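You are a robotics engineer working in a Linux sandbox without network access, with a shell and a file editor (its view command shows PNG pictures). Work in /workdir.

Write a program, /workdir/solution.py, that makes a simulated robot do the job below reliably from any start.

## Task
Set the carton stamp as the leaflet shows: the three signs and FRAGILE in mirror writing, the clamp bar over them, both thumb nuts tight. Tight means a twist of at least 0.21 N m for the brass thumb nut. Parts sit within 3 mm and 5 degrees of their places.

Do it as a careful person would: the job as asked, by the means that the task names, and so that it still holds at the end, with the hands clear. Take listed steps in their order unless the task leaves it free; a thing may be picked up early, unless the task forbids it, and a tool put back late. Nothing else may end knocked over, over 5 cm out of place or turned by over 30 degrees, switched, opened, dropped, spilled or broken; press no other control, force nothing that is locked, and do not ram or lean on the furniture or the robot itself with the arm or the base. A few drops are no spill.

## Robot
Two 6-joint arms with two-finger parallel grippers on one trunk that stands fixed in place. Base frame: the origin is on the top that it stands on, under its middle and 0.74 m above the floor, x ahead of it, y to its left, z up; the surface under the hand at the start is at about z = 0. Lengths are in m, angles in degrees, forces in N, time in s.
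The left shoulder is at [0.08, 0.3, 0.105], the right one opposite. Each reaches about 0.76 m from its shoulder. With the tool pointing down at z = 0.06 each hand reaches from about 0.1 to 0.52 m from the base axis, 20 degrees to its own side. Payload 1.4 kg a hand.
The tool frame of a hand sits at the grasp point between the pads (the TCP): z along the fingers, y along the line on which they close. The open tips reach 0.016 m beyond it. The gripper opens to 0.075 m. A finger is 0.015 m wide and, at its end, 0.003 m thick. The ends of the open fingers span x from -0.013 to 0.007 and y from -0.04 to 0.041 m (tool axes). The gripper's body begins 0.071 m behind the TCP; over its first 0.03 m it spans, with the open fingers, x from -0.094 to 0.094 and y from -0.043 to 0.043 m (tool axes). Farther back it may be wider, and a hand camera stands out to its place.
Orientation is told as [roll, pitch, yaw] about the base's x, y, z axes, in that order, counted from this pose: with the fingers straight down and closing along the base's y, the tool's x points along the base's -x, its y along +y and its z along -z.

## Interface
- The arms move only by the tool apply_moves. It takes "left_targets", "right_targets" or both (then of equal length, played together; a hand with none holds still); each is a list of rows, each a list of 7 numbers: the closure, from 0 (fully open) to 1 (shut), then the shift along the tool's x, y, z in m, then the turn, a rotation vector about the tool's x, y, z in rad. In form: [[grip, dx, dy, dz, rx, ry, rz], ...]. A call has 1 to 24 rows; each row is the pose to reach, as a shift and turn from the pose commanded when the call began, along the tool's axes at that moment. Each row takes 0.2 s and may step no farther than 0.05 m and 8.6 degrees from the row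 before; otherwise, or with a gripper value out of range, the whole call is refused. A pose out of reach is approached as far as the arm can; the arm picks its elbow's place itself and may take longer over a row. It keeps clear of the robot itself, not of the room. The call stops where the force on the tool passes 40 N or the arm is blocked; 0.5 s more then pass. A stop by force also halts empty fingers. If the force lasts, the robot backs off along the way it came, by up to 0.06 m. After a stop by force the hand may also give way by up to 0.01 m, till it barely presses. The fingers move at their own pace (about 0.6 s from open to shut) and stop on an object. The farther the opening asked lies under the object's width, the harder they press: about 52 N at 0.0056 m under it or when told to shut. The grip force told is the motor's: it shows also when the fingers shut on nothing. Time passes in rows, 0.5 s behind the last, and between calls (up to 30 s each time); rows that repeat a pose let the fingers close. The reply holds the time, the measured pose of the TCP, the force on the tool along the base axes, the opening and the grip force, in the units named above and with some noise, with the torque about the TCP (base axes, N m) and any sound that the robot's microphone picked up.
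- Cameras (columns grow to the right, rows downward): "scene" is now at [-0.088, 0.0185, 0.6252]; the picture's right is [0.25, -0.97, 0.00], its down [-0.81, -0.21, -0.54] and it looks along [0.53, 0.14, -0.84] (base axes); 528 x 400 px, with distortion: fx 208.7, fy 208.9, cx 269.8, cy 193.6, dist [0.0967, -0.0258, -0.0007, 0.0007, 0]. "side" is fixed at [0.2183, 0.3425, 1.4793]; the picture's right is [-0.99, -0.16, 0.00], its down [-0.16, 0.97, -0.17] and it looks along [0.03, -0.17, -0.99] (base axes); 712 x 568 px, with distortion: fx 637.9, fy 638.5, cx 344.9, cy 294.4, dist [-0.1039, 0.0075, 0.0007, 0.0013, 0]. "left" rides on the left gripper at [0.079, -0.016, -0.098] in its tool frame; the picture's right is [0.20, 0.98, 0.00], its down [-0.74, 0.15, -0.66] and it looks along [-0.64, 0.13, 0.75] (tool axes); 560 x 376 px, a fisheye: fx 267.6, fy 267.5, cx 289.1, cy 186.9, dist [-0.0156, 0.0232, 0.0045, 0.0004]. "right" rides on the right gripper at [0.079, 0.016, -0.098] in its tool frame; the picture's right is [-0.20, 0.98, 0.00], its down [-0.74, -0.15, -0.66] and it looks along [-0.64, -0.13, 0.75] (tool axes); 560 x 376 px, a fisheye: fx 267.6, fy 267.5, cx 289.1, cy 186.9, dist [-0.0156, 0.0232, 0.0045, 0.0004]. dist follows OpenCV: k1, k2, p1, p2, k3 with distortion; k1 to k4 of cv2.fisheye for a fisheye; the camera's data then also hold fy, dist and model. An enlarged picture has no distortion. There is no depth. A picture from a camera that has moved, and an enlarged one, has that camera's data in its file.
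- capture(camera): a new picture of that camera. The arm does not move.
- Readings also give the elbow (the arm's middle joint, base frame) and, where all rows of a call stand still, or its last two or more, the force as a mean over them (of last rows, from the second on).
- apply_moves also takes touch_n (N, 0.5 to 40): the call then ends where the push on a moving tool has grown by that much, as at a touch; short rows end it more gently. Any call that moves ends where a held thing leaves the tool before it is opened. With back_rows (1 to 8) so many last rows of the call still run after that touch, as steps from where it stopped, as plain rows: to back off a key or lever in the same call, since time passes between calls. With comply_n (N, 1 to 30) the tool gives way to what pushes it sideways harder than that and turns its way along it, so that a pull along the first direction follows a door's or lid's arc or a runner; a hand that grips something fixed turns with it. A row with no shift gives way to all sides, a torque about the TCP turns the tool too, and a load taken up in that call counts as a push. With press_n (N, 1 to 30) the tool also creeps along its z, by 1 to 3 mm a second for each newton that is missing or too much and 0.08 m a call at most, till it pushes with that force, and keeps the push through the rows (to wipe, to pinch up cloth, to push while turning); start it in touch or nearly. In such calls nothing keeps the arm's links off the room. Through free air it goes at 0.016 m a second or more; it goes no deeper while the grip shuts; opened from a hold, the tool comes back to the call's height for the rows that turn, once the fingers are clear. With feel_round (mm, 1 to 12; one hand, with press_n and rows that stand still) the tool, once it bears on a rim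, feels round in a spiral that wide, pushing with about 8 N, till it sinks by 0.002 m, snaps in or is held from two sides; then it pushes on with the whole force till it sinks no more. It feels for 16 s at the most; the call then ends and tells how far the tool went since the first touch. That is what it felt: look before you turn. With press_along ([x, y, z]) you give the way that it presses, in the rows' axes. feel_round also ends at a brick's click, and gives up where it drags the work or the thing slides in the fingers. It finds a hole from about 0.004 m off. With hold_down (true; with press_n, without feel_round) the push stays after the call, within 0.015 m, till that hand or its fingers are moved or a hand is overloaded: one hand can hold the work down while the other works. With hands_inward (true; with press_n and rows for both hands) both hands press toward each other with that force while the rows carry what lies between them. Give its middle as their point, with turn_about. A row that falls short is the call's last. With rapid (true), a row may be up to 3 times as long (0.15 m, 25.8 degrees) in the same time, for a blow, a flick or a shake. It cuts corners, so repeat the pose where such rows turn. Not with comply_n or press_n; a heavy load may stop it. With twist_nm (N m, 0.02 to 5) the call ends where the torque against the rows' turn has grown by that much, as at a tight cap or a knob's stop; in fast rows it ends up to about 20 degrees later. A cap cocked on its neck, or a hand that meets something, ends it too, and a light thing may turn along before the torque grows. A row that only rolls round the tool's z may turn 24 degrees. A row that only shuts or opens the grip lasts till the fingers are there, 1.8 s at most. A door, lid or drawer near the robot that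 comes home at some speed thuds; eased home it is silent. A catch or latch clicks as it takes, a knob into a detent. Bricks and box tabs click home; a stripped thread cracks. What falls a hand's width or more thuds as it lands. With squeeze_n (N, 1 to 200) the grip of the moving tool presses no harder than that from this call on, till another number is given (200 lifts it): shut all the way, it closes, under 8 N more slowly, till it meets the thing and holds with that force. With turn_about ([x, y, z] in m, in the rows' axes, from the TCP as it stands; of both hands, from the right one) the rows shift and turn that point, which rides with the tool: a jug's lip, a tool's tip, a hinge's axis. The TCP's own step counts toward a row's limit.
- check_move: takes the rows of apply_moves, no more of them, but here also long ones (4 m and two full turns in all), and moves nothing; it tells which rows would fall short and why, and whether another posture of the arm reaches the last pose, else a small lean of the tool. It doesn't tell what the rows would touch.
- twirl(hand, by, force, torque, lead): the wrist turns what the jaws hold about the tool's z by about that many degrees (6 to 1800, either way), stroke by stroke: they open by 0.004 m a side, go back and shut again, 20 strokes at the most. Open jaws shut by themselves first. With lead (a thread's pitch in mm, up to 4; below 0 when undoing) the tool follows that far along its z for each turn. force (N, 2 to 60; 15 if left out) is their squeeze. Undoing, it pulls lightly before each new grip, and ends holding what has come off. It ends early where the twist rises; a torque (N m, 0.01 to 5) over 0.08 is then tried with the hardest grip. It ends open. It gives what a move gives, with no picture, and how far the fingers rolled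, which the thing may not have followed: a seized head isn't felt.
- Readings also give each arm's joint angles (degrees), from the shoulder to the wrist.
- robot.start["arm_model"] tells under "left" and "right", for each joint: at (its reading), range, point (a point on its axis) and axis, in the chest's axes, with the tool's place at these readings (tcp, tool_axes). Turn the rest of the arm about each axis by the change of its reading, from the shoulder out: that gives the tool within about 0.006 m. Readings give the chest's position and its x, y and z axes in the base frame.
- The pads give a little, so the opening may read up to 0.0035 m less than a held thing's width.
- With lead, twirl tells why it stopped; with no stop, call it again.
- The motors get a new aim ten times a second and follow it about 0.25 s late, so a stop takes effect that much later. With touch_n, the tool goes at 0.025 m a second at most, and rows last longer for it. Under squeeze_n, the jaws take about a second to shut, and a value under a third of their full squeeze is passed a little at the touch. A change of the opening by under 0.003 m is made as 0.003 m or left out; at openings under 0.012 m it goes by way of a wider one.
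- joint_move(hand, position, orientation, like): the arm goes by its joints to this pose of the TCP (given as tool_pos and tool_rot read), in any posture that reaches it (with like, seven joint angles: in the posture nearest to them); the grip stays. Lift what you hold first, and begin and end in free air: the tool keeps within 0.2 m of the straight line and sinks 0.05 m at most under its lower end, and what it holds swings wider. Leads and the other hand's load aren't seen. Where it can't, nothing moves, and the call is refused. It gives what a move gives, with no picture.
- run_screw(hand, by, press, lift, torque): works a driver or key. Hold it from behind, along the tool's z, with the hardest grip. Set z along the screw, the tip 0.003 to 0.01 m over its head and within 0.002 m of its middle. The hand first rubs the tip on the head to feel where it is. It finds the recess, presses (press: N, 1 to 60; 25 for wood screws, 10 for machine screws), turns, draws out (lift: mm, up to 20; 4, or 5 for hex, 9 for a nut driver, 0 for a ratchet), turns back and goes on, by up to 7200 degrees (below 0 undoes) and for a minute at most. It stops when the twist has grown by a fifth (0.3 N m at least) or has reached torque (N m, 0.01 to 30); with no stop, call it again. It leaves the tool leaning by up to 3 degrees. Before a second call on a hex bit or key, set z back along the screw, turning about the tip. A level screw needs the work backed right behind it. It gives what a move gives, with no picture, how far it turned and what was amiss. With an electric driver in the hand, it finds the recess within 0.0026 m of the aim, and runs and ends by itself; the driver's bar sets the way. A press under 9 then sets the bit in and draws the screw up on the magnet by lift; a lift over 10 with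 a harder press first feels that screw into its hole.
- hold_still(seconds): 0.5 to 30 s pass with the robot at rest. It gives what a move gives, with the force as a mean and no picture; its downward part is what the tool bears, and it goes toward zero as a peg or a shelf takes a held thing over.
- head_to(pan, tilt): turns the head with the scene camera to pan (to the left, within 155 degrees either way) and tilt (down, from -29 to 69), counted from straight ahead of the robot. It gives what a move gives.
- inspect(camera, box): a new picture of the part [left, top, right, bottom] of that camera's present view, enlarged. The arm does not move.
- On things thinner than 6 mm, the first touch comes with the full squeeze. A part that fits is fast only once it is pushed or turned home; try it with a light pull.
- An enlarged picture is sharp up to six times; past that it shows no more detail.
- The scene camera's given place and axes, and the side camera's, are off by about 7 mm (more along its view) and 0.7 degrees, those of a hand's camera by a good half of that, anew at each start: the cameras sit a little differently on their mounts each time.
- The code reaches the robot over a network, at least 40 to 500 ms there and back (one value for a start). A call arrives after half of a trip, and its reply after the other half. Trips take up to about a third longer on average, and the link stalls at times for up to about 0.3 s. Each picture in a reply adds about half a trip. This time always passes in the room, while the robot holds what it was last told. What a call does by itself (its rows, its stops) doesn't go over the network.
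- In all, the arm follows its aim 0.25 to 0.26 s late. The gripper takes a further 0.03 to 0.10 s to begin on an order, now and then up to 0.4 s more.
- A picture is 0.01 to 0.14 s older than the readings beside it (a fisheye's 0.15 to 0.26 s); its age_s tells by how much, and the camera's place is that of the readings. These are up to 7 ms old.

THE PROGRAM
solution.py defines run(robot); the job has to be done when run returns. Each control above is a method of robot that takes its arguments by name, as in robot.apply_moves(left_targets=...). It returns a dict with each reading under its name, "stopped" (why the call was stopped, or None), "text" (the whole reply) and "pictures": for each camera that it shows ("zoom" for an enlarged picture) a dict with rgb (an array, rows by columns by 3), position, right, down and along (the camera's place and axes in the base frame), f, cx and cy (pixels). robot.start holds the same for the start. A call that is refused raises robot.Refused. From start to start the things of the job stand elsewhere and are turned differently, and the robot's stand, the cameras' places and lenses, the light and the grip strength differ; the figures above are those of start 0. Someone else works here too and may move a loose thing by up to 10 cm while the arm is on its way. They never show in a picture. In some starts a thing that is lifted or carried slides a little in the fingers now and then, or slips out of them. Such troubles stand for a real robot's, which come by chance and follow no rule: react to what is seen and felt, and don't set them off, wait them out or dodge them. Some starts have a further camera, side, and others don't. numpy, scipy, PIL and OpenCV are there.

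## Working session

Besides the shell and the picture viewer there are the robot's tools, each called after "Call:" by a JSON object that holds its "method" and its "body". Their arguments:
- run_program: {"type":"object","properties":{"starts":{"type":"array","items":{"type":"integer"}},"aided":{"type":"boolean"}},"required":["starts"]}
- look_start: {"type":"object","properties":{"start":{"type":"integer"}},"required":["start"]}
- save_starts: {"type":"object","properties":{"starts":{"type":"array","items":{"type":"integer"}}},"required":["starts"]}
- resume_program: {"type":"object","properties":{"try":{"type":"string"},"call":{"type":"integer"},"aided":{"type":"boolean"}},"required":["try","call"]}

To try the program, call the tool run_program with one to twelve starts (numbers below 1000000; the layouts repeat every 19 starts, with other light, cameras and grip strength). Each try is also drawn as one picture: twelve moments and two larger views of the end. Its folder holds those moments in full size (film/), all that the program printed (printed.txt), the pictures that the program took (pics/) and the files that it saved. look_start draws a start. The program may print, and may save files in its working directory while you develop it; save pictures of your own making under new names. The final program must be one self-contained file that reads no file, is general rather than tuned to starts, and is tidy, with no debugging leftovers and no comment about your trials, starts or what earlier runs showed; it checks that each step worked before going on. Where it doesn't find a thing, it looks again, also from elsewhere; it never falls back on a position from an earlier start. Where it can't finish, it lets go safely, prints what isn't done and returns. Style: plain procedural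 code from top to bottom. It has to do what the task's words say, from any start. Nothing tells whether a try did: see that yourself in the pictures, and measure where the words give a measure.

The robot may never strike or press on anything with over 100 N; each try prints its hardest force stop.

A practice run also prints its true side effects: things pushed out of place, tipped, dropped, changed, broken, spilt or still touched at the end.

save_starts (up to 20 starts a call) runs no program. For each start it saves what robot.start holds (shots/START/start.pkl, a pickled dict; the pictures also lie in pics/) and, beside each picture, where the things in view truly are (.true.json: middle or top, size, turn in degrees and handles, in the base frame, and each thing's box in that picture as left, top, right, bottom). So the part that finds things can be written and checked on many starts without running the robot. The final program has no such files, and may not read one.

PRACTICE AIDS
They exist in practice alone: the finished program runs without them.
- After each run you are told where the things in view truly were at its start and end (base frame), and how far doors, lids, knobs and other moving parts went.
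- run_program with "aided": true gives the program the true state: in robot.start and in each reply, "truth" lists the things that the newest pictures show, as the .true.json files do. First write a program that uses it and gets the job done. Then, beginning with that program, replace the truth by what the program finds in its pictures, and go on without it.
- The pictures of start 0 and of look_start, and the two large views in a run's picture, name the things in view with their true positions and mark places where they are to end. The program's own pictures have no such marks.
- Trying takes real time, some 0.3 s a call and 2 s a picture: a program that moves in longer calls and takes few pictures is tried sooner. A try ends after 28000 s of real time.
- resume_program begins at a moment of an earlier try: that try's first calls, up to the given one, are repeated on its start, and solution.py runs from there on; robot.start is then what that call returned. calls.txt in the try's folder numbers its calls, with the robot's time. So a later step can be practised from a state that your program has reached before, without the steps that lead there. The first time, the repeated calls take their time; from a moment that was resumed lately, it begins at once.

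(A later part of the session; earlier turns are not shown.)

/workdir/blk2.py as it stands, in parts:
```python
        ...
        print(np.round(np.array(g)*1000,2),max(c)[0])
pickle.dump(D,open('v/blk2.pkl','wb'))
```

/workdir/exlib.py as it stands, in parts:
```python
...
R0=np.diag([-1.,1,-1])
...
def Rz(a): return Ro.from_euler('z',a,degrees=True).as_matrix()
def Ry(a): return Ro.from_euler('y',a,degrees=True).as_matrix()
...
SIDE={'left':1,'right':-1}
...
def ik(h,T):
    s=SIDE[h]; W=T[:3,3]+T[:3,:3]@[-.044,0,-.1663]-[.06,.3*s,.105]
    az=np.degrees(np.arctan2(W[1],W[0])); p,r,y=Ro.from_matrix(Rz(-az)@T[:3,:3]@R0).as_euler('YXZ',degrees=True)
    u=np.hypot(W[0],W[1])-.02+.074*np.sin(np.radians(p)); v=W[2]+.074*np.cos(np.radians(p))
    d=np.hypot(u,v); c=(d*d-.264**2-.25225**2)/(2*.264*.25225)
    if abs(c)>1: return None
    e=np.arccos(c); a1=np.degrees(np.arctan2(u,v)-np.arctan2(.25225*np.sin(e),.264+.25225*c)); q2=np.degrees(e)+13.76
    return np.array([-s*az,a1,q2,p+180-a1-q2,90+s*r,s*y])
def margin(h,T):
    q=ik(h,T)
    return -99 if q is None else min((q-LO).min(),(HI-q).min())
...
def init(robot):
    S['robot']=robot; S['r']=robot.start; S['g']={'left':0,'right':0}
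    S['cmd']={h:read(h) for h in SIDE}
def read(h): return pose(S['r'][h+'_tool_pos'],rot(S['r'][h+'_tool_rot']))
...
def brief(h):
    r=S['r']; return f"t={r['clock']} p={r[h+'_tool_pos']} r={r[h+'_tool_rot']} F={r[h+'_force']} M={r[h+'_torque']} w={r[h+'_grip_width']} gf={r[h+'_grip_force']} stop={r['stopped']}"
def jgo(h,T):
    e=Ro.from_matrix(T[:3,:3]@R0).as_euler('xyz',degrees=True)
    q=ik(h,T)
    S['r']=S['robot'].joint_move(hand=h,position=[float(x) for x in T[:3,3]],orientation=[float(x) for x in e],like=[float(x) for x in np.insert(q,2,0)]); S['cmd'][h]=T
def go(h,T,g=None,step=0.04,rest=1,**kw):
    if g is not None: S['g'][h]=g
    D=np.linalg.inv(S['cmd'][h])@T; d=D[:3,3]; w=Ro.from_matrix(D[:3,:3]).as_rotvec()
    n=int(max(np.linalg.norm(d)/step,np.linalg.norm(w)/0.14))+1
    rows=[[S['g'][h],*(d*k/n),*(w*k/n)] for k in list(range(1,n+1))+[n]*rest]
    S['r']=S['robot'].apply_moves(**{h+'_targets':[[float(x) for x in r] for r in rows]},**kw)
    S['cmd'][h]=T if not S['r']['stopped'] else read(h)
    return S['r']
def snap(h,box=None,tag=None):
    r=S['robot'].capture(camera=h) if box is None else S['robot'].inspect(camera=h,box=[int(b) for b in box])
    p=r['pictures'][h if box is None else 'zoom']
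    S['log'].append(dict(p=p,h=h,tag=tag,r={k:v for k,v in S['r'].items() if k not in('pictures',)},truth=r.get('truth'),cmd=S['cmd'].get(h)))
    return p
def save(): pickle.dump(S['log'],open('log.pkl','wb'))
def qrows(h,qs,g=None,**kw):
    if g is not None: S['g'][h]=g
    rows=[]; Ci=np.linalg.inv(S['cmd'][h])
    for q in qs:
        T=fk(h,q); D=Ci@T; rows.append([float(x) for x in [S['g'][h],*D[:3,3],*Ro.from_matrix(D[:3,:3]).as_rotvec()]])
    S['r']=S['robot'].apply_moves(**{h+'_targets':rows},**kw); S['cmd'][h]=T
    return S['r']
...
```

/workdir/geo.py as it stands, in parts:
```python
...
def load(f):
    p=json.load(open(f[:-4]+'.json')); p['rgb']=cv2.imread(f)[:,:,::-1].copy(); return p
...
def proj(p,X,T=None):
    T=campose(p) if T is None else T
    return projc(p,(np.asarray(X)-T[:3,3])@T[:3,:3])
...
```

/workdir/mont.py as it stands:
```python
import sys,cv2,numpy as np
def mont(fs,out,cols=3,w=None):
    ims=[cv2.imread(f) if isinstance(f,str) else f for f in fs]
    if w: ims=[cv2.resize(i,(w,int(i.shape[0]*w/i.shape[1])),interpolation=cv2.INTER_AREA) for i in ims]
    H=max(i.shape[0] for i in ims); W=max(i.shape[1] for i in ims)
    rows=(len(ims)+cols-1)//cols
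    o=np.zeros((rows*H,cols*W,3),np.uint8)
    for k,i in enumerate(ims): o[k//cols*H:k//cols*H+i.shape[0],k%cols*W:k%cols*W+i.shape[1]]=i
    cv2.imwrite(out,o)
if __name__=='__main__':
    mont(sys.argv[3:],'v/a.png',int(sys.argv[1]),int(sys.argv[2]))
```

View /workdir/v/a.png

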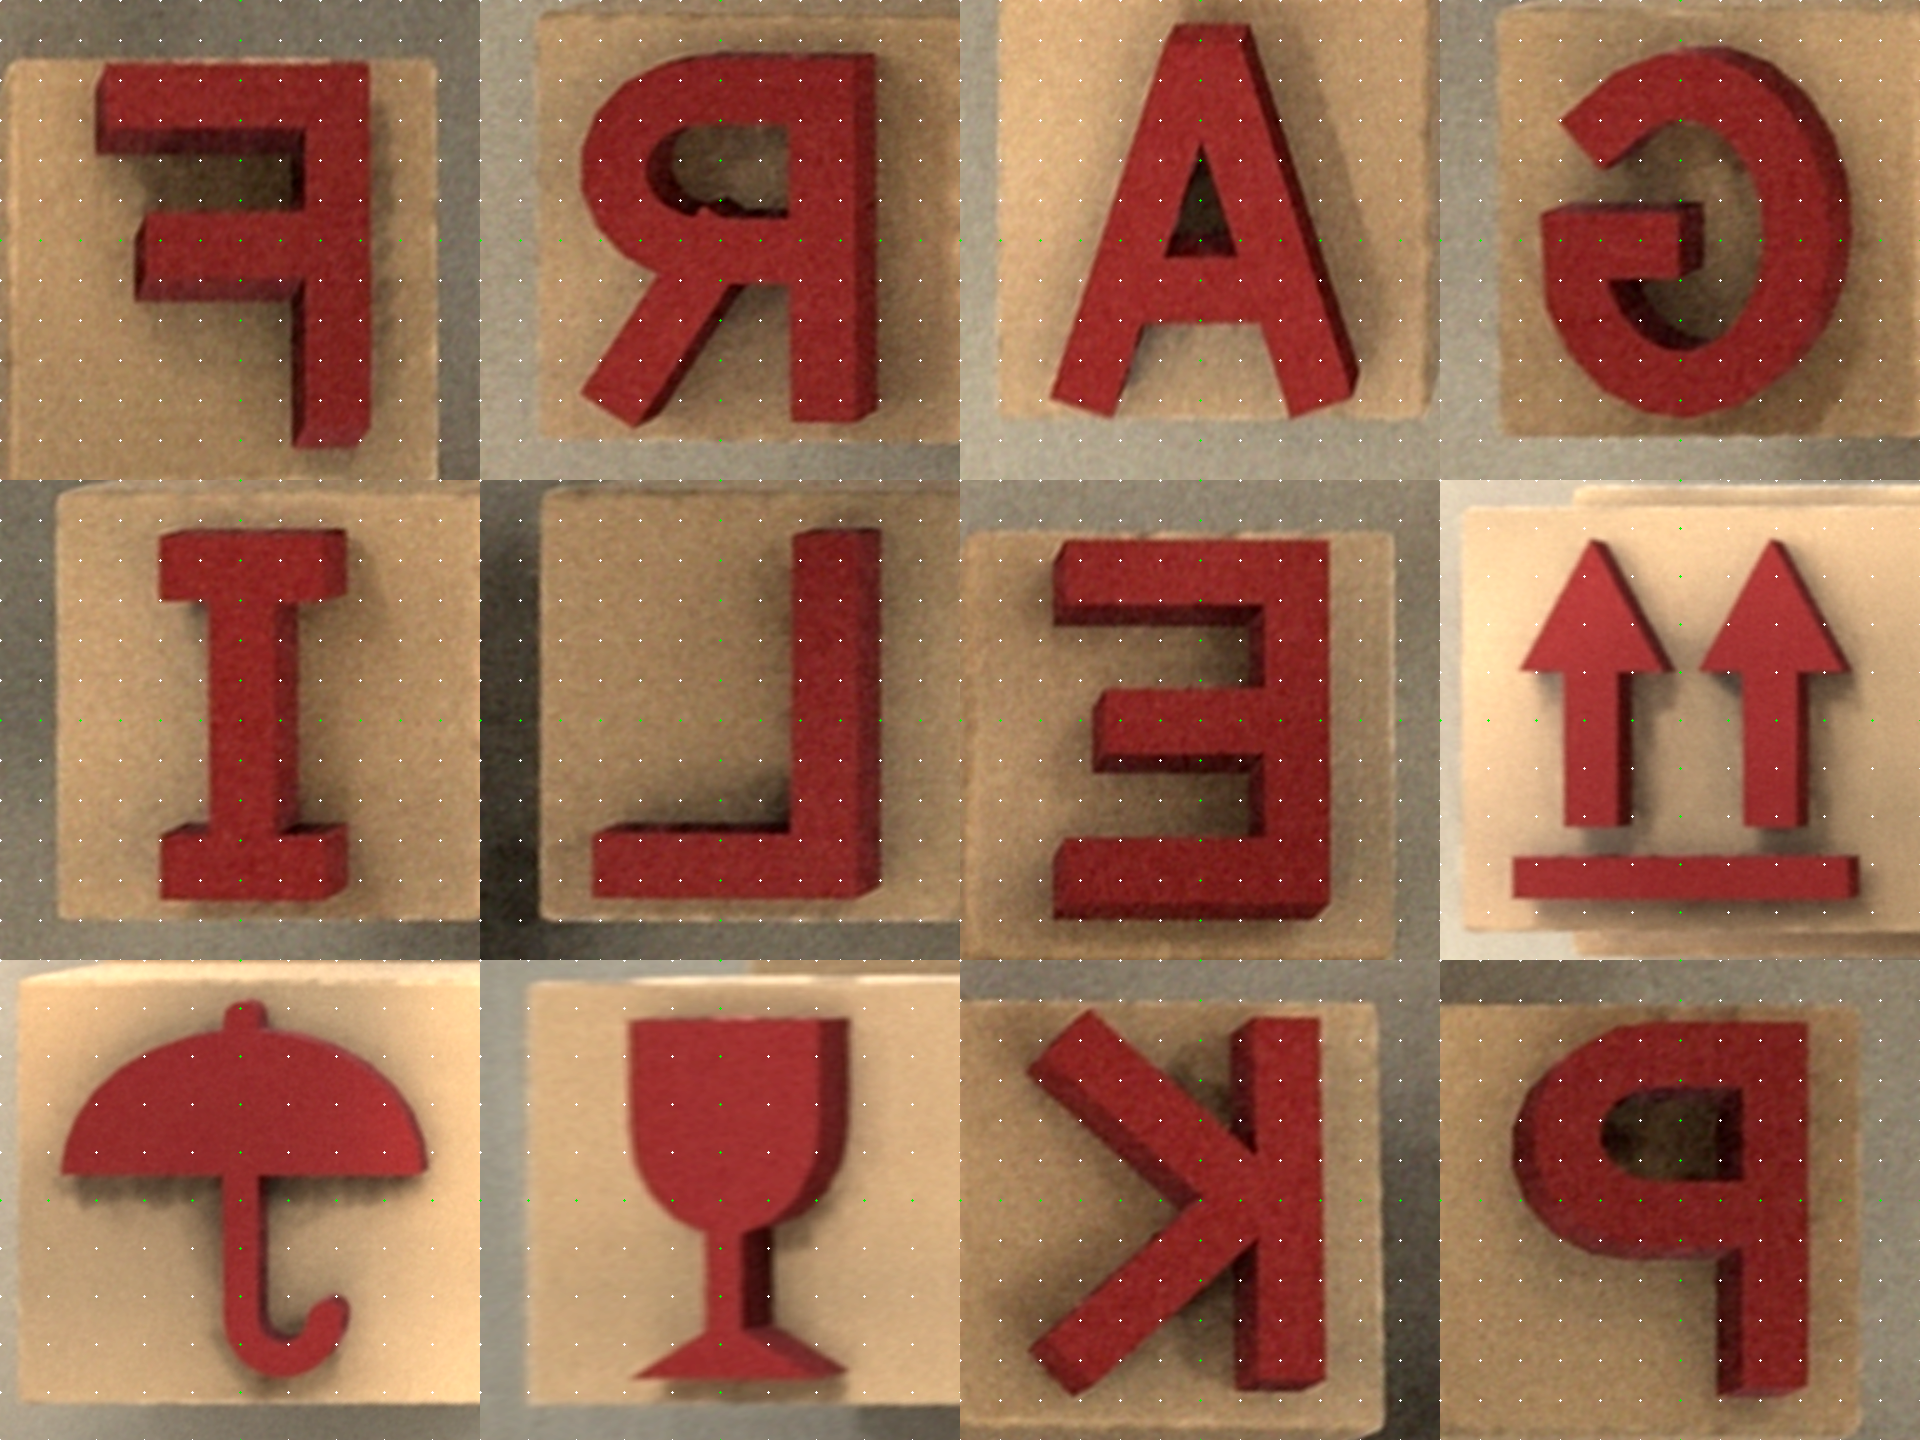

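```bash
cd /workdir && mkdir -p src
cat > src/p1_head.py <<'E'
"""Sets the carton stamp: three signs, FRAGILE, the clamp bar and two thumb nuts.

The head camera finds the parts. Each arm measures its own errors against the type chase, and
every grasp and every insertion is aimed with the hand camera by fitting the part's known shape
to the edges in the picture. Lengths are in m and angles in degrees unless said otherwise.
"""
import itertools

import cv2
import numpy as np
from numpy.linalg import inv, norm
from scipy.optimize import least_squares
from scipy.spatial import ConvexHull
from scipy.spatial.transform import Rotation

MM = 0.001

E
cat > src/p2_shapes.py <<'E'
# ---------------------------------------------------------------- the parts

# Outlines of the red faces in mm (right, up) as seen from above; holes run clockwise.
GLYPHS = {
    "F": [[(6.5, 9), (-6.6, 9), (-6.6, 5.7), (3.2, 5.7), (3.2, 1.65), (-4.6, 1.65), (-4.6, -1.65), (3.2, -1.65), (3.2, -9), (6.5, -9)]],
    "R": [[(6.6,9),(-0.4,9),(-2.6,8.6),(-4.4,7.6),(-6.0,6.1),(-6.9,4.3),(-6.9,2.6),(-6.2,0.7),(-4.9,-0.8),(-3.1,-1.7),(-6.9,-7.7),(-4.2,-9.4),(0.3,-2.2),(3.4,-2.2),(3.4,-9),(6.6,-9)],
          [(3.4,1.1),(-0.4,1.1),(-2.4,1.7),(-3.5,2.9),(-3.5,4.0),(-2.3,5.2),(-0.4,5.7),(3.4,5.7)]],
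    "A": [[(1.5,9.4),(-1.5,9.4),(-7.5,-8.2),(-4.4,-9.2),(-2.9,-4.4),(2.9,-4.4),(4.4,-9.2),(7.5,-8.2)],[(1.75,-1.1),(-1.75,-1.1),(0,4.5)]],
    "G": [[(-5.8,5.9),(-3.6,3.6),(-1.6,5.3),(0,5.7),(1.6,5.2),(3.1,3.6),(3.9,1.2),(3.9,-1.2),(3.1,-3.6),(1.6,-5.2),(0,-5.7),(-1.5,-5.2),(-2.8,-3.8),(-3.6,-1.9),(0,-1.9),(0,1.4),(-6.9,1.4),(-6.7,-2.7),(-5.8,-5.3),(-4.2,-7.3),(-2.2,-8.6),(0,-8.9),(2.2,-8.6),(4.2,-7.4),(5.8,-5.4),(6.8,-2.8),(7.1,0),(6.8,2.8),(5.8,5.4),(4.2,7.4),(2.2,8.6),(0,9),(-2,8.7),(-4,7.7)]],
    "I": [[(4.1,9),(-4.1,9),(-4.1,5.7),(-1.65,5.7),(-1.65,-5.7),(-4.1,-5.7),(-4.1,-9),(4.1,-9),(4.1,-5.7),(1.65,-5.7),(1.65,5.7),(4.1,5.7)]],
    "L": [[(6.5,9),(3.2,9),(3.2,-5.7),(-6.6,-5.7),(-6.6,-9),(6.5,-9)]],
    "E": [[(6.5,9),(-6.6,9),(-6.6,5.7),(3.2,5.7),(3.2,1.65),(-4.6,1.65),(-4.6,-1.65),(3.2,-1.65),(3.2,-5.7),(-6.6,-5.7),(-6.6,-9),(6.5,-9)]],
    "K": [[(6.1,9),(2.8,9),(2.8,2.1),(-5.5,9.4),(-7.6,6.9),(0,0.1),(-7.6,-6.9),(-5.5,-9.4),(2.8,-2.1),(2.8,-9),(6.1,-9)]],
    "P": [[(6.5,9),(-1.1,9),(-3.2,8.6),(-5.0,7.6),(-6.5,6.0),(-7.3,4.3),(-7.3,2.6),(-6.6,0.8),(-5.1,-0.8),(-3.2,-1.8),(-1.1,-2.2),(3.2,-2.2),(3.2,-9),(6.5,-9)],
          [(3.2,1.1),(-1,1.1),(-2.8,1.7),(-4,2.9),(-4,4),(-2.8,5.2),(-1,5.7),(3.2,5.7)]],
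    "glass": [[(7.5,15),(-7.5,15),(-7.5,6.5),(-7.1,3.4),(-5.8,0.5),(-3.9,-1.6),(-1.5,-2.7),(-1.5,-10.5),(-7.5,-15),(7.5,-15),(1.5,-10.5),(1.5,-2.7),(3.9,-1.6),(5.8,0.5),(7.1,3.4),(7.5,6.5)]],
    "umbrella": [[(15,2),(14.3,5.7),(12.1,9.1),(8.8,11.7),(5.1,13.3),(1.5,13.9),(1.4,15.7),(0,16.5),(-1.4,15.7),(-1.5,13.9),(-5.1,13.3),(-8.8,11.7),(-12.1,9.1),(-14.3,5.7),(-15,2),(-1.5,2),(-1.5,-10),(-0.7,-12.7),(1.3,-14.4),(3.8,-14.9),(6.3,-14.3),(8.2,-12.4),(8.9,-9.6),(7.4,-8.3),(6,-9.4),(5.3,-11.2),(3.8,-11.9),(2.2,-11.3),(1.5,-9.8),(1.5,2)]],
    "arrows": [[(-7.5,15),(-13.5,4),(-9.75,4),(-9.75,-9),(-5.25,-9),(-5.25,4),(-1.5,4)],[(7.5,15),(1.5,4),(5.25,4),(5.25,-9),(9.75,-9),(9.75,4),(13.5,4)],[(14,-11.5),(-14,-11.5),(-14,-15),(14,-15)]],
}
SIGNS = ("glass", "umbrella", "arrows")
WORD = "FRAGILE"

# A block's frame: x toward the top of its glyph, y to the left, z up from its sole.
SHOULDER_Z, FACE_Z, GLYPH_Z, FOOT_ROUND = 9.5 * MM, 25 * MM, 27.5 * MM, 1.5 * MM

E
cat > src/p3_math.py <<'E'
# ---------------------------------------------------------------- poses and cameras


def turn(axis, degrees):
    """Rotation matrix about the axis "x", "y" or "z"."""
    return cv2.Rodrigues(np.eye(3)["xyz".index(axis)] * np.radians(degrees))[0]


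def pose(position=(0, 0, 0), rotation=np.eye(3)):
    frame = np.eye(4)
    frame[:3, :3] = rotation
    frame[:3, 3] = position
    return frame


def flat_pose(x, y, yaw=0.0, z=0.0):
    return pose((x, y, z), turn("z", yaw))


def yaw_of(frame):
    return np.degrees(np.arctan2(frame[1, 0] - frame[0, 1], frame[0, 0] + frame[1, 1]))


def tilt_of(frame):
    return np.degrees(np.arccos(np.clip(frame[2, 2], -1, 1)))


def wrap(degrees, period=360):
    return (degrees + period / 2) % period - period / 2


def raised(frame, height):
    return pose((0, 0, height)) @ frame


def from_vector(vector):
    """Pose from a shift and a rotation vector in rad."""
    return pose(vector[:3], cv2.Rodrigues(np.array(vector[3:], float))[0])


def to_vector(frame):
    return np.r_[frame[:3, 3], Rotation.from_matrix(frame[:3, :3]).as_rotvec()]


def place(frame, points):
    return np.asarray(points) @ frame[:3, :3].T + frame[:3, 3]


def unit(vectors):
    return vectors / (norm(vectors, axis=-1, keepdims=True) + 1e-12)


def camera_pose(picture):
    """The camera's pose in the base frame as the robot tells it."""
    axes = np.array([picture["right"], picture["down"], picture["along"]]).T
    return pose(picture["position"], Rotation.from_matrix(axes).as_matrix())


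def project(picture, points):
    """Pixels of points that are given in the camera's frame."""
    x, y, z = points[..., 0], points[..., 1], points[..., 2]
    if picture.get("model") == "fisheye":
        k = picture["dist"]
        radius = np.hypot(x, y) + 1e-12
        angle = np.arctan2(radius, z)
        a2 = angle * angle
        scale = angle * (1 + a2 * (k[0] + a2 * (k[1] + a2 * (k[2] + a2 * k[3])))) / radius
        a, b = x * scale, y * scale
    else:
        a, b = x / np.maximum(z, 1e-4), y / np.maximum(z, 1e-4)
        if picture.get("model") == "radial":
            k = picture["dist"]
            r2 = np.minimum(a * a + b * b, 3.5)
            scale = 1 + r2 * (k[0] + r2 * (k[1] + r2 * k[4]))
            a, b = (a * scale + 2 * k[2] * a * b + k[3] * (r2 + 2 * a * a),
                    b * scale + k[2] * (r2 + 2 * b * b) + 2 * k[3] * a * b)
    return np.stack([picture["f"] * a + picture["cx"],
                     picture.get("fy", picture["f"]) * b + picture["cy"]], -1)


def in_picture(picture, pixels, border=3):
    height, width = picture["rgb"].shape[:2]
    u, v = pixels[..., 0], pixels[..., 1]
    inside = (u > border) & (v > border) & (u < width - 1 - border) & (v < height - 1 - border)
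    if picture.get("model") == "fisheye":
        inside &= np.hypot(u - picture["cx"], v - picture["cy"]) < 1.04 * picture["f"]
    return inside


def smoothed(picture):
    if "smooth" not in picture:
        sigma = 0.7 if "model" in picture else 1.0
        picture["smooth"] = cv2.GaussianBlur(picture["rgb"].astype(np.float32), (0, 0), sigma)
    return picture["smooth"]


def sample(image, pixels):
    pixels = np.clip(pixels, -10, 10000).astype(np.float32)
    return cv2.remap(image, pixels[..., 0], pixels[..., 1], cv2.INTER_LINEAR,
                     borderMode=cv2.BORDER_REPLICATE)


# ---------------------------------------------------------------- fitting shapes to edges
# An edge point is a row: place (3), tangent (3), outward direction (3), the mix of red, green
# and blue that grows outward across the edge (3; zeros for any change), and a weight.

ANY = (0, 0, 0)
BRIGHTER = (0.2, 0.4, 0.4)
DARKER = (-0.33, -0.33, -0.33)
LESS_RED = (-0.3, 1.0, 0.0)
LESS_YELLOW = (-1.2, 0.0, 1.4)


def line_edges(start, end, outward, colour, step, trim=0.0, weight=1.0):
    start, end = np.array(start, float), np.array(end, float)
    length = norm(end - start)
    count = max(round((length - 2 * trim) / step), 1)
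    along = trim + (np.arange(count) + 0.5) / count * (length - 2 * trim)
    tangent = (end - start) / length
    rest = np.r_[tangent, outward, colour, weight]
    return np.c_[start + along[:, None] * tangent, np.tile(rest, (count, 1))]


def rectangle_edges(centre, half_x, half_y, colour, step, trim, weight=1.0):
    x, y = np.array([half_x, 0, 0]), np.array([0, half_y, 0])
    return np.vstack([line_edges(centre + out - side, centre + out + side, unit(out), colour, step,
                                 trim, weight) for out, side in ((x, y), (-x, y), (y, x), (-y, x))])


def circle_edges(centre, radius, colour, count, weight=1.0):
    angles = np.arange(count) * 2 * np.pi / count
    outward = np.c_[np.cos(angles), np.sin(angles), 0 * angles]
    tangent = np.c_[-outward[:, 1], outward[:, 0], 0 * angles]
    rest = np.tile(np.r_[colour, weight], (count, 1))
    return np.c_[centre + radius * outward, tangent, outward, rest]


def box_edges(half, low, high, rounding, eye, colour, step, creases=False, weight=1.0):
    """The outline of a box with rounded edges as seen from eye, on request with its creases."""
    middle = np.array([0, 0, (low + high) / 2])
    core = np.r_[half, (high - low) / 2] - rounding
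    found = []
    for a, b, c in ((0, 1, 2), (1, 0, 2), (2, 0, 1)):
        for sign_b, sign_c in itertools.product((-1, 1), repeat=2):
            tangent, face_b, face_c = np.eye(3)[a], np.eye(3)[b] * sign_b, np.eye(3)[c] * sign_c
            centre = middle + face_b * core[b] + face_c * core[c]
            facing = [(eye - centre) @ face > 0 for face in (face_b, face_c)]
            if facing[0] != facing[1]:
                bulge = unit(np.cross(tangent, eye - centre))
                bulge *= np.sign(bulge @ (face_b + face_c))
                outward, mix = bulge, colour
            elif facing[0] and creases:
                bulge, outward, mix = unit(face_b + face_c), face_b - face_c, ANY
            else:
                continue
            centre = centre + bulge * rounding
            found.append(line_edges(centre - tangent * core[a], centre + tangent * core[a], outward,
                                    mix, step, 0.5 * MM, weight))
    return np.vstack(found)


def moved_edges(frame, edges):
    rotation = frame[:3, :3].T
    return np.c_[place(frame, edges[:, :3]), edges[:, 3:6] @ rotation, edges[:, 6:9] @ rotation,
                 edges[:, 9:]]


def box_corners(low, high):
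    return np.array(list(itertools.product(*zip(low, high))), float)


def hidden(points, eye, solids):
    """Which points lie behind or in one of the convex solids, each given by its corners."""
    behind = np.zeros(len(points), bool)
    for corners in solids:
        planes = ConvexHull(corners).equations
        start = points @ planes[:, :3].T + planes[:, 3]
        rate = (eye - points) @ planes[:, :3].T
        meet = -start / np.where(abs(rate) < 1e-12, 1e-12, rate)
        enter = np.where(rate < 0, meet, 0).max(1)
        leave = np.where(rate >= 0, meet, 1).min(1)
        behind |= np.maximum(enter, 0) < np.minimum(leave, 1)
    return behind


def edge_pixels(picture, edges):
    """Pixels, tangents and outward normals of edges that are given in the camera's frame."""
    pixels = project(picture, edges[:, :3])
    tangents = unit(project(picture, edges[:, :3] + 1e-4 * edges[:, 3:6]) - pixels)
    outward = project(picture, edges[:, :3] + 1e-4 * edges[:, 6:9]) - pixels
    normals = np.c_[tangents[:, 1], -tangents[:, 0]]
    normals[(normals * outward).sum(1) < 0] *= -1
    return pixels, tangents, normals


def edge_strength(change, level, colour):
    """Relative change of colour per pixel, of the kind that each edge point expects."""
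    wanted = (change * colour).sum(-1)
    return np.where(colour.any(-1), wanted, norm(change, axis=-1) * 0.58) / (level + 12)


def fit_shape(picture, shape, start, spread, reaches, solids=(), pivot=None, guess=None, faint=0.06):
    """Fits a shape to the edges in a picture.

    shape(eye) gives the edge points seen from eye. start is the expected pose in the camera's
    frame and spread its uncertainty (3 shifts in m, 3 turns in degrees) about the pivot frame.
    Each of reaches is one search across the edges, in pixels. solids hide what lies behind them.
    The result holds the pose, the share of the edge points that were met, and their number.
    """
    pivot = start if pivot is None else pivot
    local = inv(pivot) @ start
    spread = np.maximum(np.r_[spread[:3], np.radians(spread[3:])], 1e-6)
    state = np.zeros(6) if guess is None else to_vector(inv(pivot) @ guess @ inv(local))
    image = smoothed(picture)
    result = dict(pose=start, share=0.0, met=0.0)
    for reach in reaches:
        frame = pivot @ from_vector(state) @ local
        edges = shape(inv(frame)[:3, 3])
        seen = moved_edges(frame, edges)
        usable = in_picture(picture, project(picture, seen[:, :3]))
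        usable &= ~hidden(seen[:, :3], np.zeros(3), solids)
        if usable.sum() < 8:
            return result
        edges, seen = edges[usable], seen[usable]
        pixels, tangents, normals = edge_pixels(picture, seen)
        offsets = np.arange(-reach - 1.5, reach + 1.6, 0.5)
        across = pixels[:, None] + offsets[:, None] * normals[:, None]
        profile = sum(sample(image, across + k * tangents[:, None]) for k in range(-2, 3)) / 5
        level = profile[:, 2:-2].mean(-1)
        strength = edge_strength((profile[:, 4:] - profile[:, :-4]) / 2, level, edges[:, None, 9:12])
        slope = strength * (level + 12)
        before, here, after = slope[:, :-2], slope[:, 1:-1], slope[:, 2:]
        peaks = (here >= before) & (here > after) & (here > 0)
        places = offsets[3:-3] + 0.25 * (before - after) / np.minimum(before - 2 * here + after, -1e-6)
        quality = np.where(peaks, np.tanh(strength[:, 1:-1] / faint) ** 2, 0)
        points, index = place(local, edges[:, :3]), np.arange(len(edges))
        for width in np.maximum(reach * np.array([0.6, 0.4, 0.3, 0.25]), 0.6):
            shifts = [((project(picture, place(pivot @ from_vector(state + nudge), points)) - pixels)
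                       * normals).sum(1) for nudge in np.r_[np.zeros((1, 6)), 1e-5 * np.eye(6)]]
            jacobian = (np.array(shifts[1:]) - shifts[0]).T / 1e-5
            misses = places - shifts[0][:, None]
            matches = quality * np.exp(-0.5 * (misses / width) ** 2)
            best = matches.argmax(1)
            miss, match = misses[index, best], matches[index, best]
            weights = match * edges[:, 12] / max(width, 1.0) ** 2 / 2
            information = jacobian.T @ (jacobian * weights[:, None]) + np.diag(spread ** -2)
            state = state + np.linalg.solve(information, jacobian.T @ (weights * miss) - state / spread ** 2)
        met = match @ edges[:, 12]
        result = dict(pose=pivot @ from_vector(state) @ local, share=met / edges[:, 12].sum(), met=met,
                      edges=edges, match=match, miss=miss, information=information)
    return result


def likely_turns(picture, edges, reach, count):
    """The turns of the camera that best lay edges (in its frame) on the picture's edges."""
    pixels, _, normals = edge_pixels(picture, edges)
    image = cv2.GaussianBlur(smoothed(picture), (0, 0), 1.3)
    rows, columns = np.indices(image.shape[:2])
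    valid = in_picture(picture, np.dstack([columns, rows]))[..., None]
    level = image.mean(-1, keepdims=True) + 12
    border = ((2 * reach + 2,) * 2,) * 2 + ((0, 0),)
    by_u, by_v = (np.pad(cv2.Sobel(image, cv2.CV_32F, *order) / 8 * valid / level, border)
                  for order in ((1, 0), (0, 1)))
    size = 2 * reach + 1
    votes = np.zeros((size, size), np.float32)
    near = ((pixels > -reach) & (pixels < np.array(image.shape[1::-1]) + reach)).all(1)
    for (u, v), normal, edge in zip(np.round(pixels[near]).astype(int) + reach + 2,
                                    normals[near].astype(np.float32), edges[near].astype(np.float32)):
        change = by_u[v:v + size, u:u + size] * normal[0] + by_v[v:v + size, u:u + size] * normal[1]
        strength = change @ edge[9:12] if edge[9:12].any() else abs(change[..., 1])
        votes += edge[12] * np.clip(strength, -0.025, 0.05)
    turns = []
    for _ in range(count):
        v, u = np.unravel_index(votes.argmax(), votes.shape)
        cv2.circle(votes, (int(u), int(v)), 6, -1e9, -1)
        turns.append(from_vector(np.array([0, 0, 0, reach - v, u - reach, 0]) / picture["f"]))
    return turns

E
cat > src/p4_models.py <<'E'
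# ---------------------------------------------------------------- the parts' edges


def block_size(name):
    """Half the length and width of the block's foot, and half the length of its top."""
    return np.array((22, 20, 18) if name in SIGNS else (15, 11, 11)) * MM


def glyph_loops(name):
    return [np.array([(up, -right) for right, up in loop]) * MM for loop in GLYPHS[name]]


def glyph_covers(name, points):
    """Which points of the block's xy plane lie on the glyph."""
    inside = np.zeros(len(points), bool)
    x, y = points[:, :1], points[:, 1:2]
    for loop in glyph_loops(name):
        (x0, y0), (x1, y1) = loop.T, np.roll(loop, -1, 0).T
        crossing = ((y0 > y) != (y1 > y)) & (x < x0 + (y - y0) * (x1 - x0) / (y1 - y0 + 1e-12))
        inside ^= crossing.sum(1) % 2 == 1
    return inside


def behind_glyph(name, points, eye):
    covered = np.zeros(len(points), bool)
    for z in np.linspace(FACE_Z, GLYPH_Z, 4):
        share = (z - points[:, 2:]) / (eye[2] - points[:, 2:])
        covered |= glyph_covers(name, points + share * (eye - points))
    return covered


def block_edges(name, eye, body=1.0):
    """The outline of the raised glyph and, with the weight body, the edges of the wood."""
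    half_x, half_y, top_x = block_size(name)
    step = 1.5 * MM if name in SIGNS else 1.0 * MM
    found = []
    for loop in glyph_loops(name):
        for start, end in zip(loop, np.roll(loop, -1, 0)):
            outward = unit(np.array([end[1] - start[1], start[0] - end[0], 0]))
            z = FACE_Z if (eye[:2] - start) @ outward[:2] > 0 else GLYPH_Z
            found.append(line_edges((*start, z), (*end, z), outward, LESS_RED, step, 0.25 * MM))
    edges = np.vstack(found)
    edges = edges[~behind_glyph(name, edges[:, :3] + 0.5 * MM * edges[:, 6:9], eye)]
    if eye[2] < GLYPH_Z:
        edges = edges[:0]
    if not body:
        return edges
    foot = box_edges((half_x, half_y), 0, SHOULDER_Z, FOOT_ROUND, eye, LESS_YELLOW, step, weight=body)
    top_solid = box_corners((-top_x - 0.3 * MM, -half_y - 0.3 * MM, SHOULDER_Z - 2 * MM),
                            (top_x + 0.3 * MM, half_y + 0.3 * MM, FACE_Z + MM))
    top = box_edges((top_x, half_y), 0, FACE_Z, 0.3 * MM, eye, LESS_YELLOW, step, True, body)
    wood = np.vstack([foot[~hidden(foot[:, :3], eye, [top_solid])], top[top[:, 2] > SHOULDER_Z + MM]])
    return np.vstack([edges, wood[~behind_glyph(name, wood[:, :3], eye)]])

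E
cat > build.sh <<'E'
#!/bin/sh
cd /workdir && python3 - <<'P'
import glob
open('core.py','w').write('\n'.join(open(f).read().rstrip('\n')+'\n\n' for f in sorted(glob.glob('src/p*.py'))).rstrip('\n')+'\n')
P
E
chmod +x build.sh; ./build.sh
cat > dv.py <<'E'
from core import *
import core, pickle
from mont import mont
np.set_printoptions(precision=2,suppress=True,linewidth=200)
def draw(pic,f,scale=2,gain=1.5,im=None,crop=0):
    if im is None: im=cv2.resize(np.clip(pic['rgb'][:,:,::-1]*gain,0,255).astype(np.uint8),None,fx=scale,fy=scale,interpolation=cv2.INTER_CUBIC)
    if 'edges' not in f: return im
    U=project(pic,place(f['pose'],f['edges'][:,:3]))
    for u,w in zip(U,f['match']): cv2.circle(im,(int((u[0]+.5)*scale),int((u[1]+.5)*scale)),1,(0,255,0) if w>.3 else (255,0,255),-1)
    if crop:
        c=((U.min(0)+U.max(0))/2*scale); im=cv2.getRectSubPix(im,(crop,crop),(float(c[0]),float(c[1])))
    return im
def short(n): return n.split()[1].upper() if n.startswith('letter') else 'nut' if 'nut' in n else 'bar' if 'bar' in n else 'chase' if 'chase' in n else 'chart' if 'chart' in n else 'leaflet' if 'leaflet' in n else n.split()[0]
E
cat > blk4.py <<'E'
from dv import *
D=pickle.load(open('v/blk2.pkl','rb'))
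def fitall(ds,rs=(6,4,3)):
    s=0
    for d in ds:
        n=short(d['name']); d['f']=fit_shape(d['p'],lambda e:block_edges(n,e),d['T'],[.005]*3+[3]*3,rs,faint=.03); d['T']=d['f']['pose']; s+=d['f']['share']
    return s/len(ds)
def refine(n,ds):
    loops=glyph_loops(n); V=np.vstack(loops); nxt=np.concatenate([np.roll(np.arange(len(l)),-1)+sum(len(k) for k in loops[:i]) for i,l in enumerate(loops)])
    A=[];b=[]
    for d in ds:
        f=fit_shape(d['p'],lambda e:block_edges(n,e),d['T'],[1e-6]*3+[1e-4]*3,[6],faint=.03); E=f['edges']; m=E[:,10]==1
        S=moved_edges(f['pose'],E); u,t,nr=edge_pixels(d['p'],S); k=((project(d['p'],S[:,:3]+1e-4*S[:,6:9])-u)*nr).sum(1)/1e-4
        for e,r,w,kk in zip(E[m],f['miss'][m],f['match'][m],k[m]):
            dd=V[nxt]-V; tt=((e[:2]-V)*dd).sum(1)/(dd*dd).sum(1); j=np.argmin(norm(V+np.clip(tt,0,1)[:,None]*dd-e[:2],axis=1))
            row=np.zeros(V.shape); row[j]=(1-tt[j])*e[6:8]; row[nxt[j]]=tt[j]*e[6:8]; A.append(row.ravel()*kk*w**.5); b.append(r*w**.5)
    A=np.array(A); x=np.linalg.solve(A.T@A+np.eye(A.shape[1])/(.25e-3)**2,A.T@np.array(b)).reshape(-1,2); V=(V+x)*1000; out=[];i=0
    for l in loops: out.append([(round(float(-y),2),round(float(x),2)) for x,y in V[i:i+len(l)]]); i+=len(l)
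    core.GLYPHS[n]=out
if __name__=='__main__':
    print(fitall(D,(12,8,5,3)))
    for k in ('GLYPH_Z','FACE_Z','SHOULDER_Z','FOOT_ROUND'):
        v=getattr(core,k); r=[]
        for s in(-1,-.5,-.25,0,.25,.5,1): setattr(core,k,v+s*MM); r.append(fitall([dict(d) for d in D],(4,3)))
        setattr(core,k,v); print(k,np.array(r)*100)
    for it in range(2):
        for n in ('A','G','R','P','K','umbrella','glass'): refine(n,[d for d in D if short(d['name'])==n])
        print(fitall(D))
    print([(short(d['name']),round(float(d['f']['share']),2)) for d in D])
    for n in ('A','K','glass'): print(n,core.GLYPHS[n])
    pickle.dump(core.GLYPHS,open('v/glyphs.pkl','wb'))
    mont([draw(d['p'],d['f'],2,1.4,crop=440) for d in [D[k] for k in(1,3,4,5,7,11,12,14,15,16,18,20)]],'v/a.png',4,400)
E
python3 blk4.py
```

```text
0.6691479829376699
GLYPH_Z [59.03 61.13 63.63 66.93 69.05 68.89 64.7 ]
FACE_Z [59.75 67.12 68.56 66.93 63.59 60.38 54.17]
SHOULDER_Z [66.76 67.01 66.8  66.93 66.52 66.2  66.16]
FOOT_ROUND [63.76 65.97 66.53 66.93 66.77 66.41 65.08]
0.7076110062916642
0.7202574240826264
[('F', 0.49), ('F', 0.62), ('R', 0.81), ('R', 0.66), ('A', 0.81), ('A', 0.72), ('G', 0.85), ('G', 0.74), ('I', 0.77), ('I', 0.63), ('L', 0.78), ('L', 0.59), ('E', 0.59), ('arrows', 0.83), ('arrows', 0.74), ('umbrella', 0.83), ('glass', 0.87), ('K', 0.69), ('K', 0.63), ('P', 0.75), ('P', 0.73)]
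A [[(1.88, 9.27), (-1.83, 9.26), (-7.6, -8.46), (-4.5, -9.47), (-2.84, -4.75), (2.95, -4.68), (4.54, -9.45), (7.59, -8.42)], [(1.66, -1.37), (-1.54, -1.34), (-0.18, 4.36)]]
K [[(6.2, 9.27), (2.9, 9.27), (3.13, 2.2), (-5.45, 9.6), (-7.54, 7.11), (0.31, 0.14), (-7.55, -6.97), (-5.44, -9.3), (2.95, -2.08), (3.03, -8.96), (6.3, -8.97)]]
glass [[(7.63, 15.05), (-7.87, 15.08), (-7.97, 6.48), (-7.42, 3.3), (-6.06, 0.34), (-4.01, -1.73), (-1.71, -2.74), (-1.62, -10.64), (-7.64, -14.92), (7.5, -15.06), (1.19, -10.7), (1.28, -2.71), (3.92, -1.62), (5.88, 0.45), (7.23, 3.35), (7.66, 6.5)]]
```

View /workdir/v/a.png

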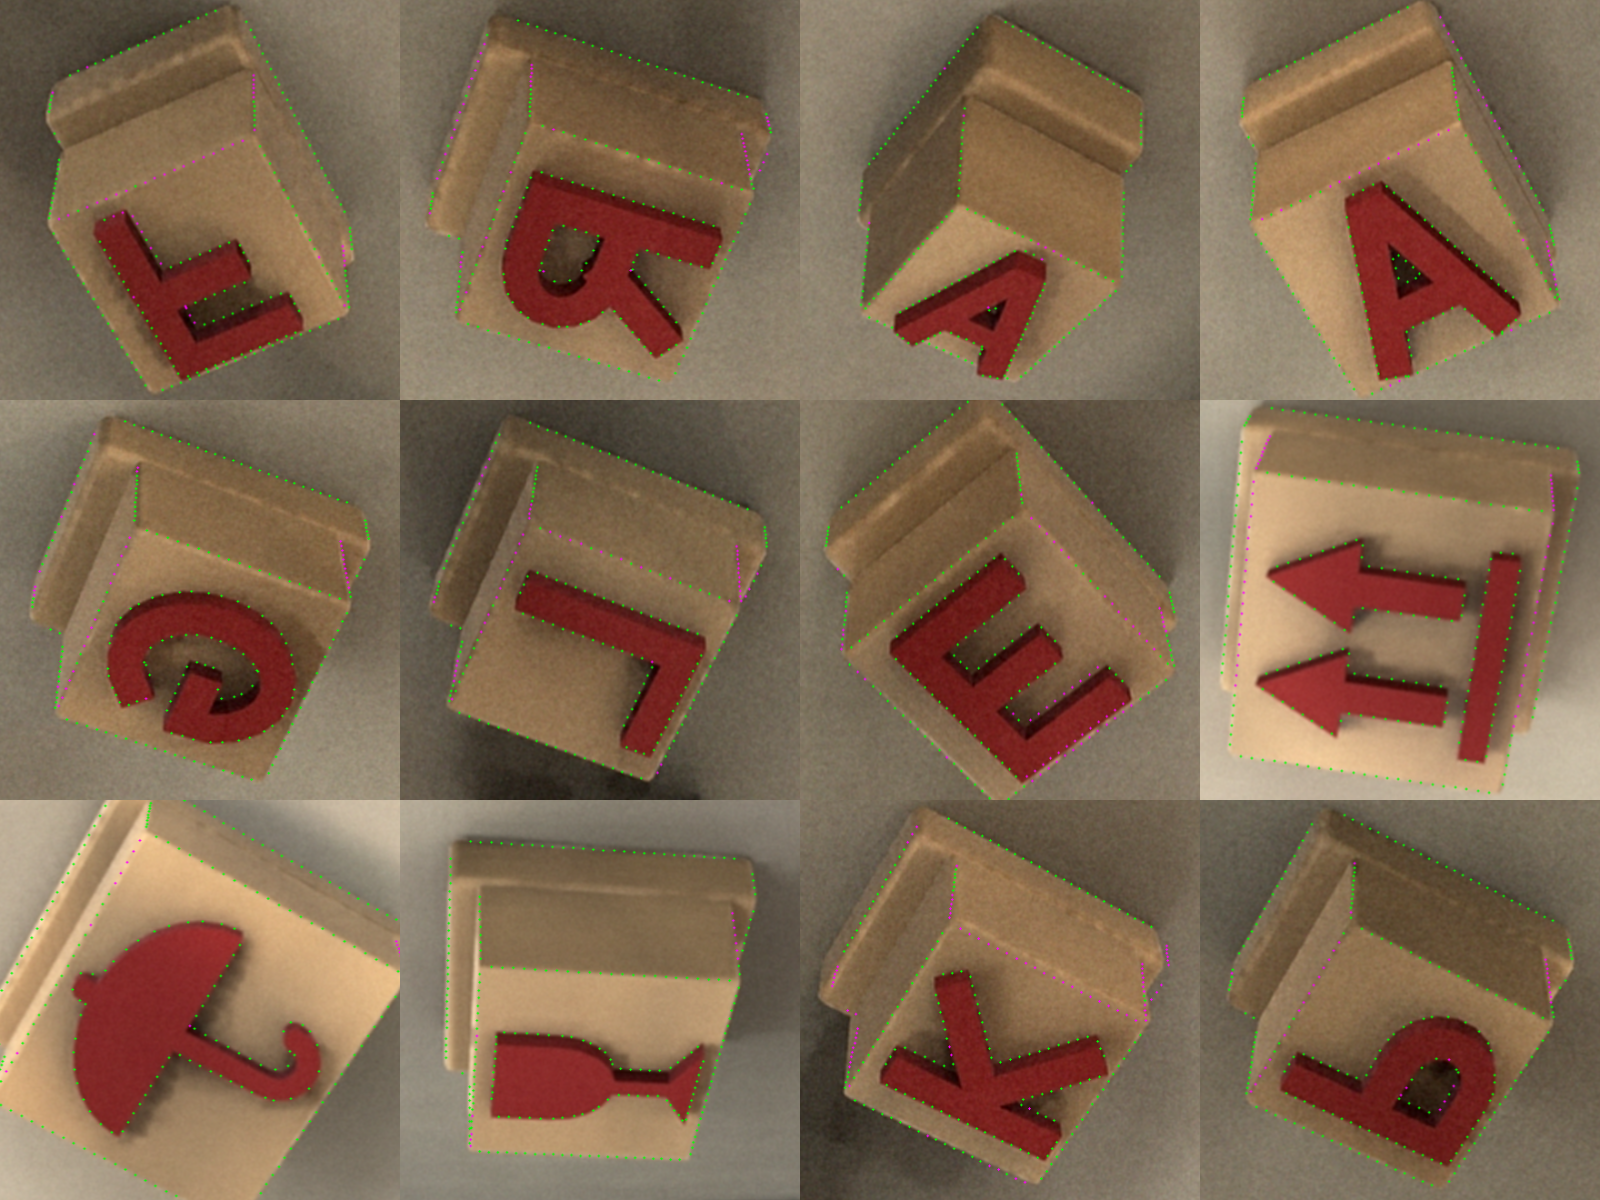

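```bash
cd /workdir && sed -i 's/9.5 \* MM, 25 \* MM, 27.5 \* MM/9.5 * MM, 25 * MM, 28 * MM/' src/p2_shapes.py && ./build.sh
cat > solution.py <<'E'
import sys; sys.path.insert(0,'/workdir')
from exlib import *
from geo import proj
def zoomat(h,c,w,tag):
    p=S['robot'].start['pictures'][h] if h in('side','scene') else snap(h,tag=tag+'_raw'); u=proj(p,np.array(c)); H,W=p['rgb'].shape[:2]
    u=np.clip(u,[w,w],[W-1-w,H-1-w])
    r=S['robot'].inspect(camera=h,box=[int(u[0]-w),int(u[1]-w),int(u[0]+w),int(u[1]+w)])
    S['log'].append(dict(p=r['pictures']['zoom'],h=h,tag=tag,r={k:v for k,v in S['r'].items() if k!='pictures'}))
def aim(h,c,yaw,pitch,dist):
    R=Rz(yaw)@Ry(pitch)@R0; P=np.array(c)-R@(np.array([.079,0,-.098])+Ry(17)@np.array([-.64,0,.75])*dist); T=pose(P,R); print(P,margin(h,T)); jgo(h,T)
def run(robot):
    init(robot)
    for h in SIDE:
        T=pose([0.22,SIDE[h]*0.52,0.12],Rz(SIDE[h]*40)@Ry(15)@R0); jgo(h,T)
        for g in(0,.467,.733,1,0):
            go(h,T,g,rest=5); snap(h,tag='fing_raw'); snap(h,[170,90,400,320],tag='fing'); print(h,g,brief(h))
    h='right'
    for yaw,pitch in((-45,0),(45,0)):
        T=pose([0.3,-.25,0.3],Rz(yaw)@Ry(pitch)@R0)
        p=robot.start['pictures']['scene']; v=T[:3,3]-p['position']; v/=np.linalg.norm(v); z=np.array([0,0,-1.]); z=z-v*(z@v); z/=np.linalg.norm(z)
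        x=-v if yaw<0 else np.cross(v,z)
        for sg in(1,-1):
            R=np.array([x*sg,np.cross(z,x*sg),z]).T; U=pose(T[:3,3],R); print('m',margin(h,U))
            if margin(h,U)>1:
                jgo(h,U); robot.hold_still(seconds=.5); zoomat('scene',U[:3,3]-z*.05,45,'grip'); break
    jgo(h,pose([0.22,-0.52,0.15],Rz(-40)@R0))
    h='left'
    aim(h,[.471,.045,.008],-40,-20,.19); zoomat(h,[.471,.045,.008],70,'knob')
    aim(h,[.502,.17,.004],-10,-15,.19); zoomat(h,[.502,.17,.004],70,'hole')
    aim(h,[.32,.078,.02],-70,-25,.2); zoomat(h,[.32,.078,.02],70,'stud')
    aim(h,[.295,.01,.012],-30,-25,.2); zoomat(h,[.295,.01,.012],100,'pocket')
    jgo(h,pose([0.22,0.52,0.15],Rz(40)@R0))
    for c in([.471,.045,.008],[.502,.17,.004],[.44,-.08,.004]): zoomat('side',c,45,'bar')
    zoomat('side',[.471,.045,.008],75,'barall')
    robot.head_to(pan=0,tilt=55); snap('scene',tag='scene') if 0 else None
    r=robot.capture(camera='scene'); S['log'].append(dict(p=r['pictures']['scene'],tag='scene'))
    save()
E
```

```text
(no output)
```

Call:
{"method": "run_program", "body": {"starts": [15]}}

```text
start 15: the program crashed; ended at 0 s after 1 calls; force stops 0; side effects: none; picture: runs/008_start15/film.png
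truly, at the start (base frame, m): letter f type block middle [0.365, 0.208, 0.014], turned -25.0 degrees; letter r type block middle [0.149, 0.073, 0.014], turned 81.0 degrees; letter a type block middle [0.212, 0.064, 0.014], turned 7.0 degrees; letter g type block middle [0.321, 0.409, 0.014], turned 138.0 degrees; letter i type block middle [0.332, 0.156, 0.014], turned 101.0 degrees; letter l type block middle [0.392, 0.264, 0.014], turned -134.0 degrees; letter e type block middle [0.154, 0.139, 0.014], turned -129.0 degrees; arrows type block middle [0.364, -0.388, 0.014], turned 126.0 degrees; umbrella type block middle [0.236, -0.249, 0.014], turned -168.0 degrees; glass type block middle [0.484, -0.353, 0.014], turned 164.0 degrees; clamp bar middle [0.471, 0.045, 0.009], turned -104.0 degrees; brass thumb nut middle [0.319, -0.316, 0.006], turned -26.0 degrees; brass thumb nut middle [0.444, -0.269, 0.006], turned 142.0 degrees; letter k type block middle [0.407, 0.31, 0.014], turned -90.0 degrees; letter p type block middle [0.275, 0.244, 0.014], turned 0.0 degrees; type setting chart middle [0.643, -0.31, 0.107], turned -100.0 degrees
truly, at the end (base frame, m): letter f type block middle [0.365, 0.208, 0.014], turned -25.0 degrees; letter r type block middle [0.149, 0.073, 0.014], turned 81.0 degrees; letter a type block middle [0.212, 0.064, 0.014], turned 7.0 degrees; letter g type block middle [0.321, 0.409, 0.014], turned 138.0 degrees; letter i type block middle [0.332, 0.156, 0.014], turned 101.0 degrees; letter l type block middle [0.392, 0.264, 0.014], turned -134.0 degrees; letter e type block middle [0.154, 0.139, 0.014], turned -129.0 degrees; arrows type block middle [0.364, -0.388, 0.014], turned 126.0 degrees; umbrella type block middle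 [0.236, -0.249, 0.014], turned -168.0 degrees; glass type block middle [0.484, -0.353, 0.014], turned 164.0 degrees; clamp bar middle [0.471, 0.045, 0.009], turned -104.0 degrees; brass thumb nut middle [0.319, -0.316, 0.006], turned -26.0 degrees; brass thumb nut middle [0.444, -0.269, 0.006], turned 142.0 degrees; letter k type block middle [0.407, 0.31, 0.014], turned -90.0 degrees; letter p type block middle [0.275, 0.244, 0.014], turned 0.0 degrees; type setting chart middle [0.643, -0.31, 0.107], turned -100.0 degrees
Traceback (most recent call last):
  File "solution.py", line 14, in run
    T=pose([0.22,SIDE[h]*0.52,0.12],Rz(SIDE[h]*40)@Ry(15)@R0); jgo(h,T)
                                                               ~~~^^^^^
  File "/workdir/exlib.py", line 39, in jgo
    S['r']=S['robot'].joint_move(hand=h,position=[float(x) for x in T[:3,3]],orientation=[float(x) for x in e],like=[float(x) for x in np.insert(q,2,0)]); S['cmd'][h]=T
           ~~~~~~~~~~~~~~~~~~~~~^^^^^^^^^^^^^^^^^^^^^^^^^^^^^^^^^^^^^^^^^^^^^^^^^^^^^^^^^^^^^^^^^^^^^^^^^^^^^^^^^^^^^^^^^^^^^^^^^^^^^^^^^^^^^^^^^^^^^^^^^
Refused: it found no way there; nothing moved
```

```bash
cd /workdir && cat >> exlib.py <<'E'
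def jgo(h,T):
    q0=ik(h,S['cmd'][h]); q1=ik(h,T); n=int(max(abs(q1-q0).max(),abs((q1-q0)[0]*SIDE[h]-(q1-q0)[5]*SIDE[h]))/5)+2
    qs=[q0+(q1-q0)*k/n for k in range(1,n+1)]
    for i in range(0,n,20):
        qrows(h,qs[i:i+20]); 
        if S['r']['stopped']: print('STOP',S['r']['stopped'])
    print('jgo err',np.round((read(h)-T)[:3,3]*1000,1))
E
```

```text
(no output)
```

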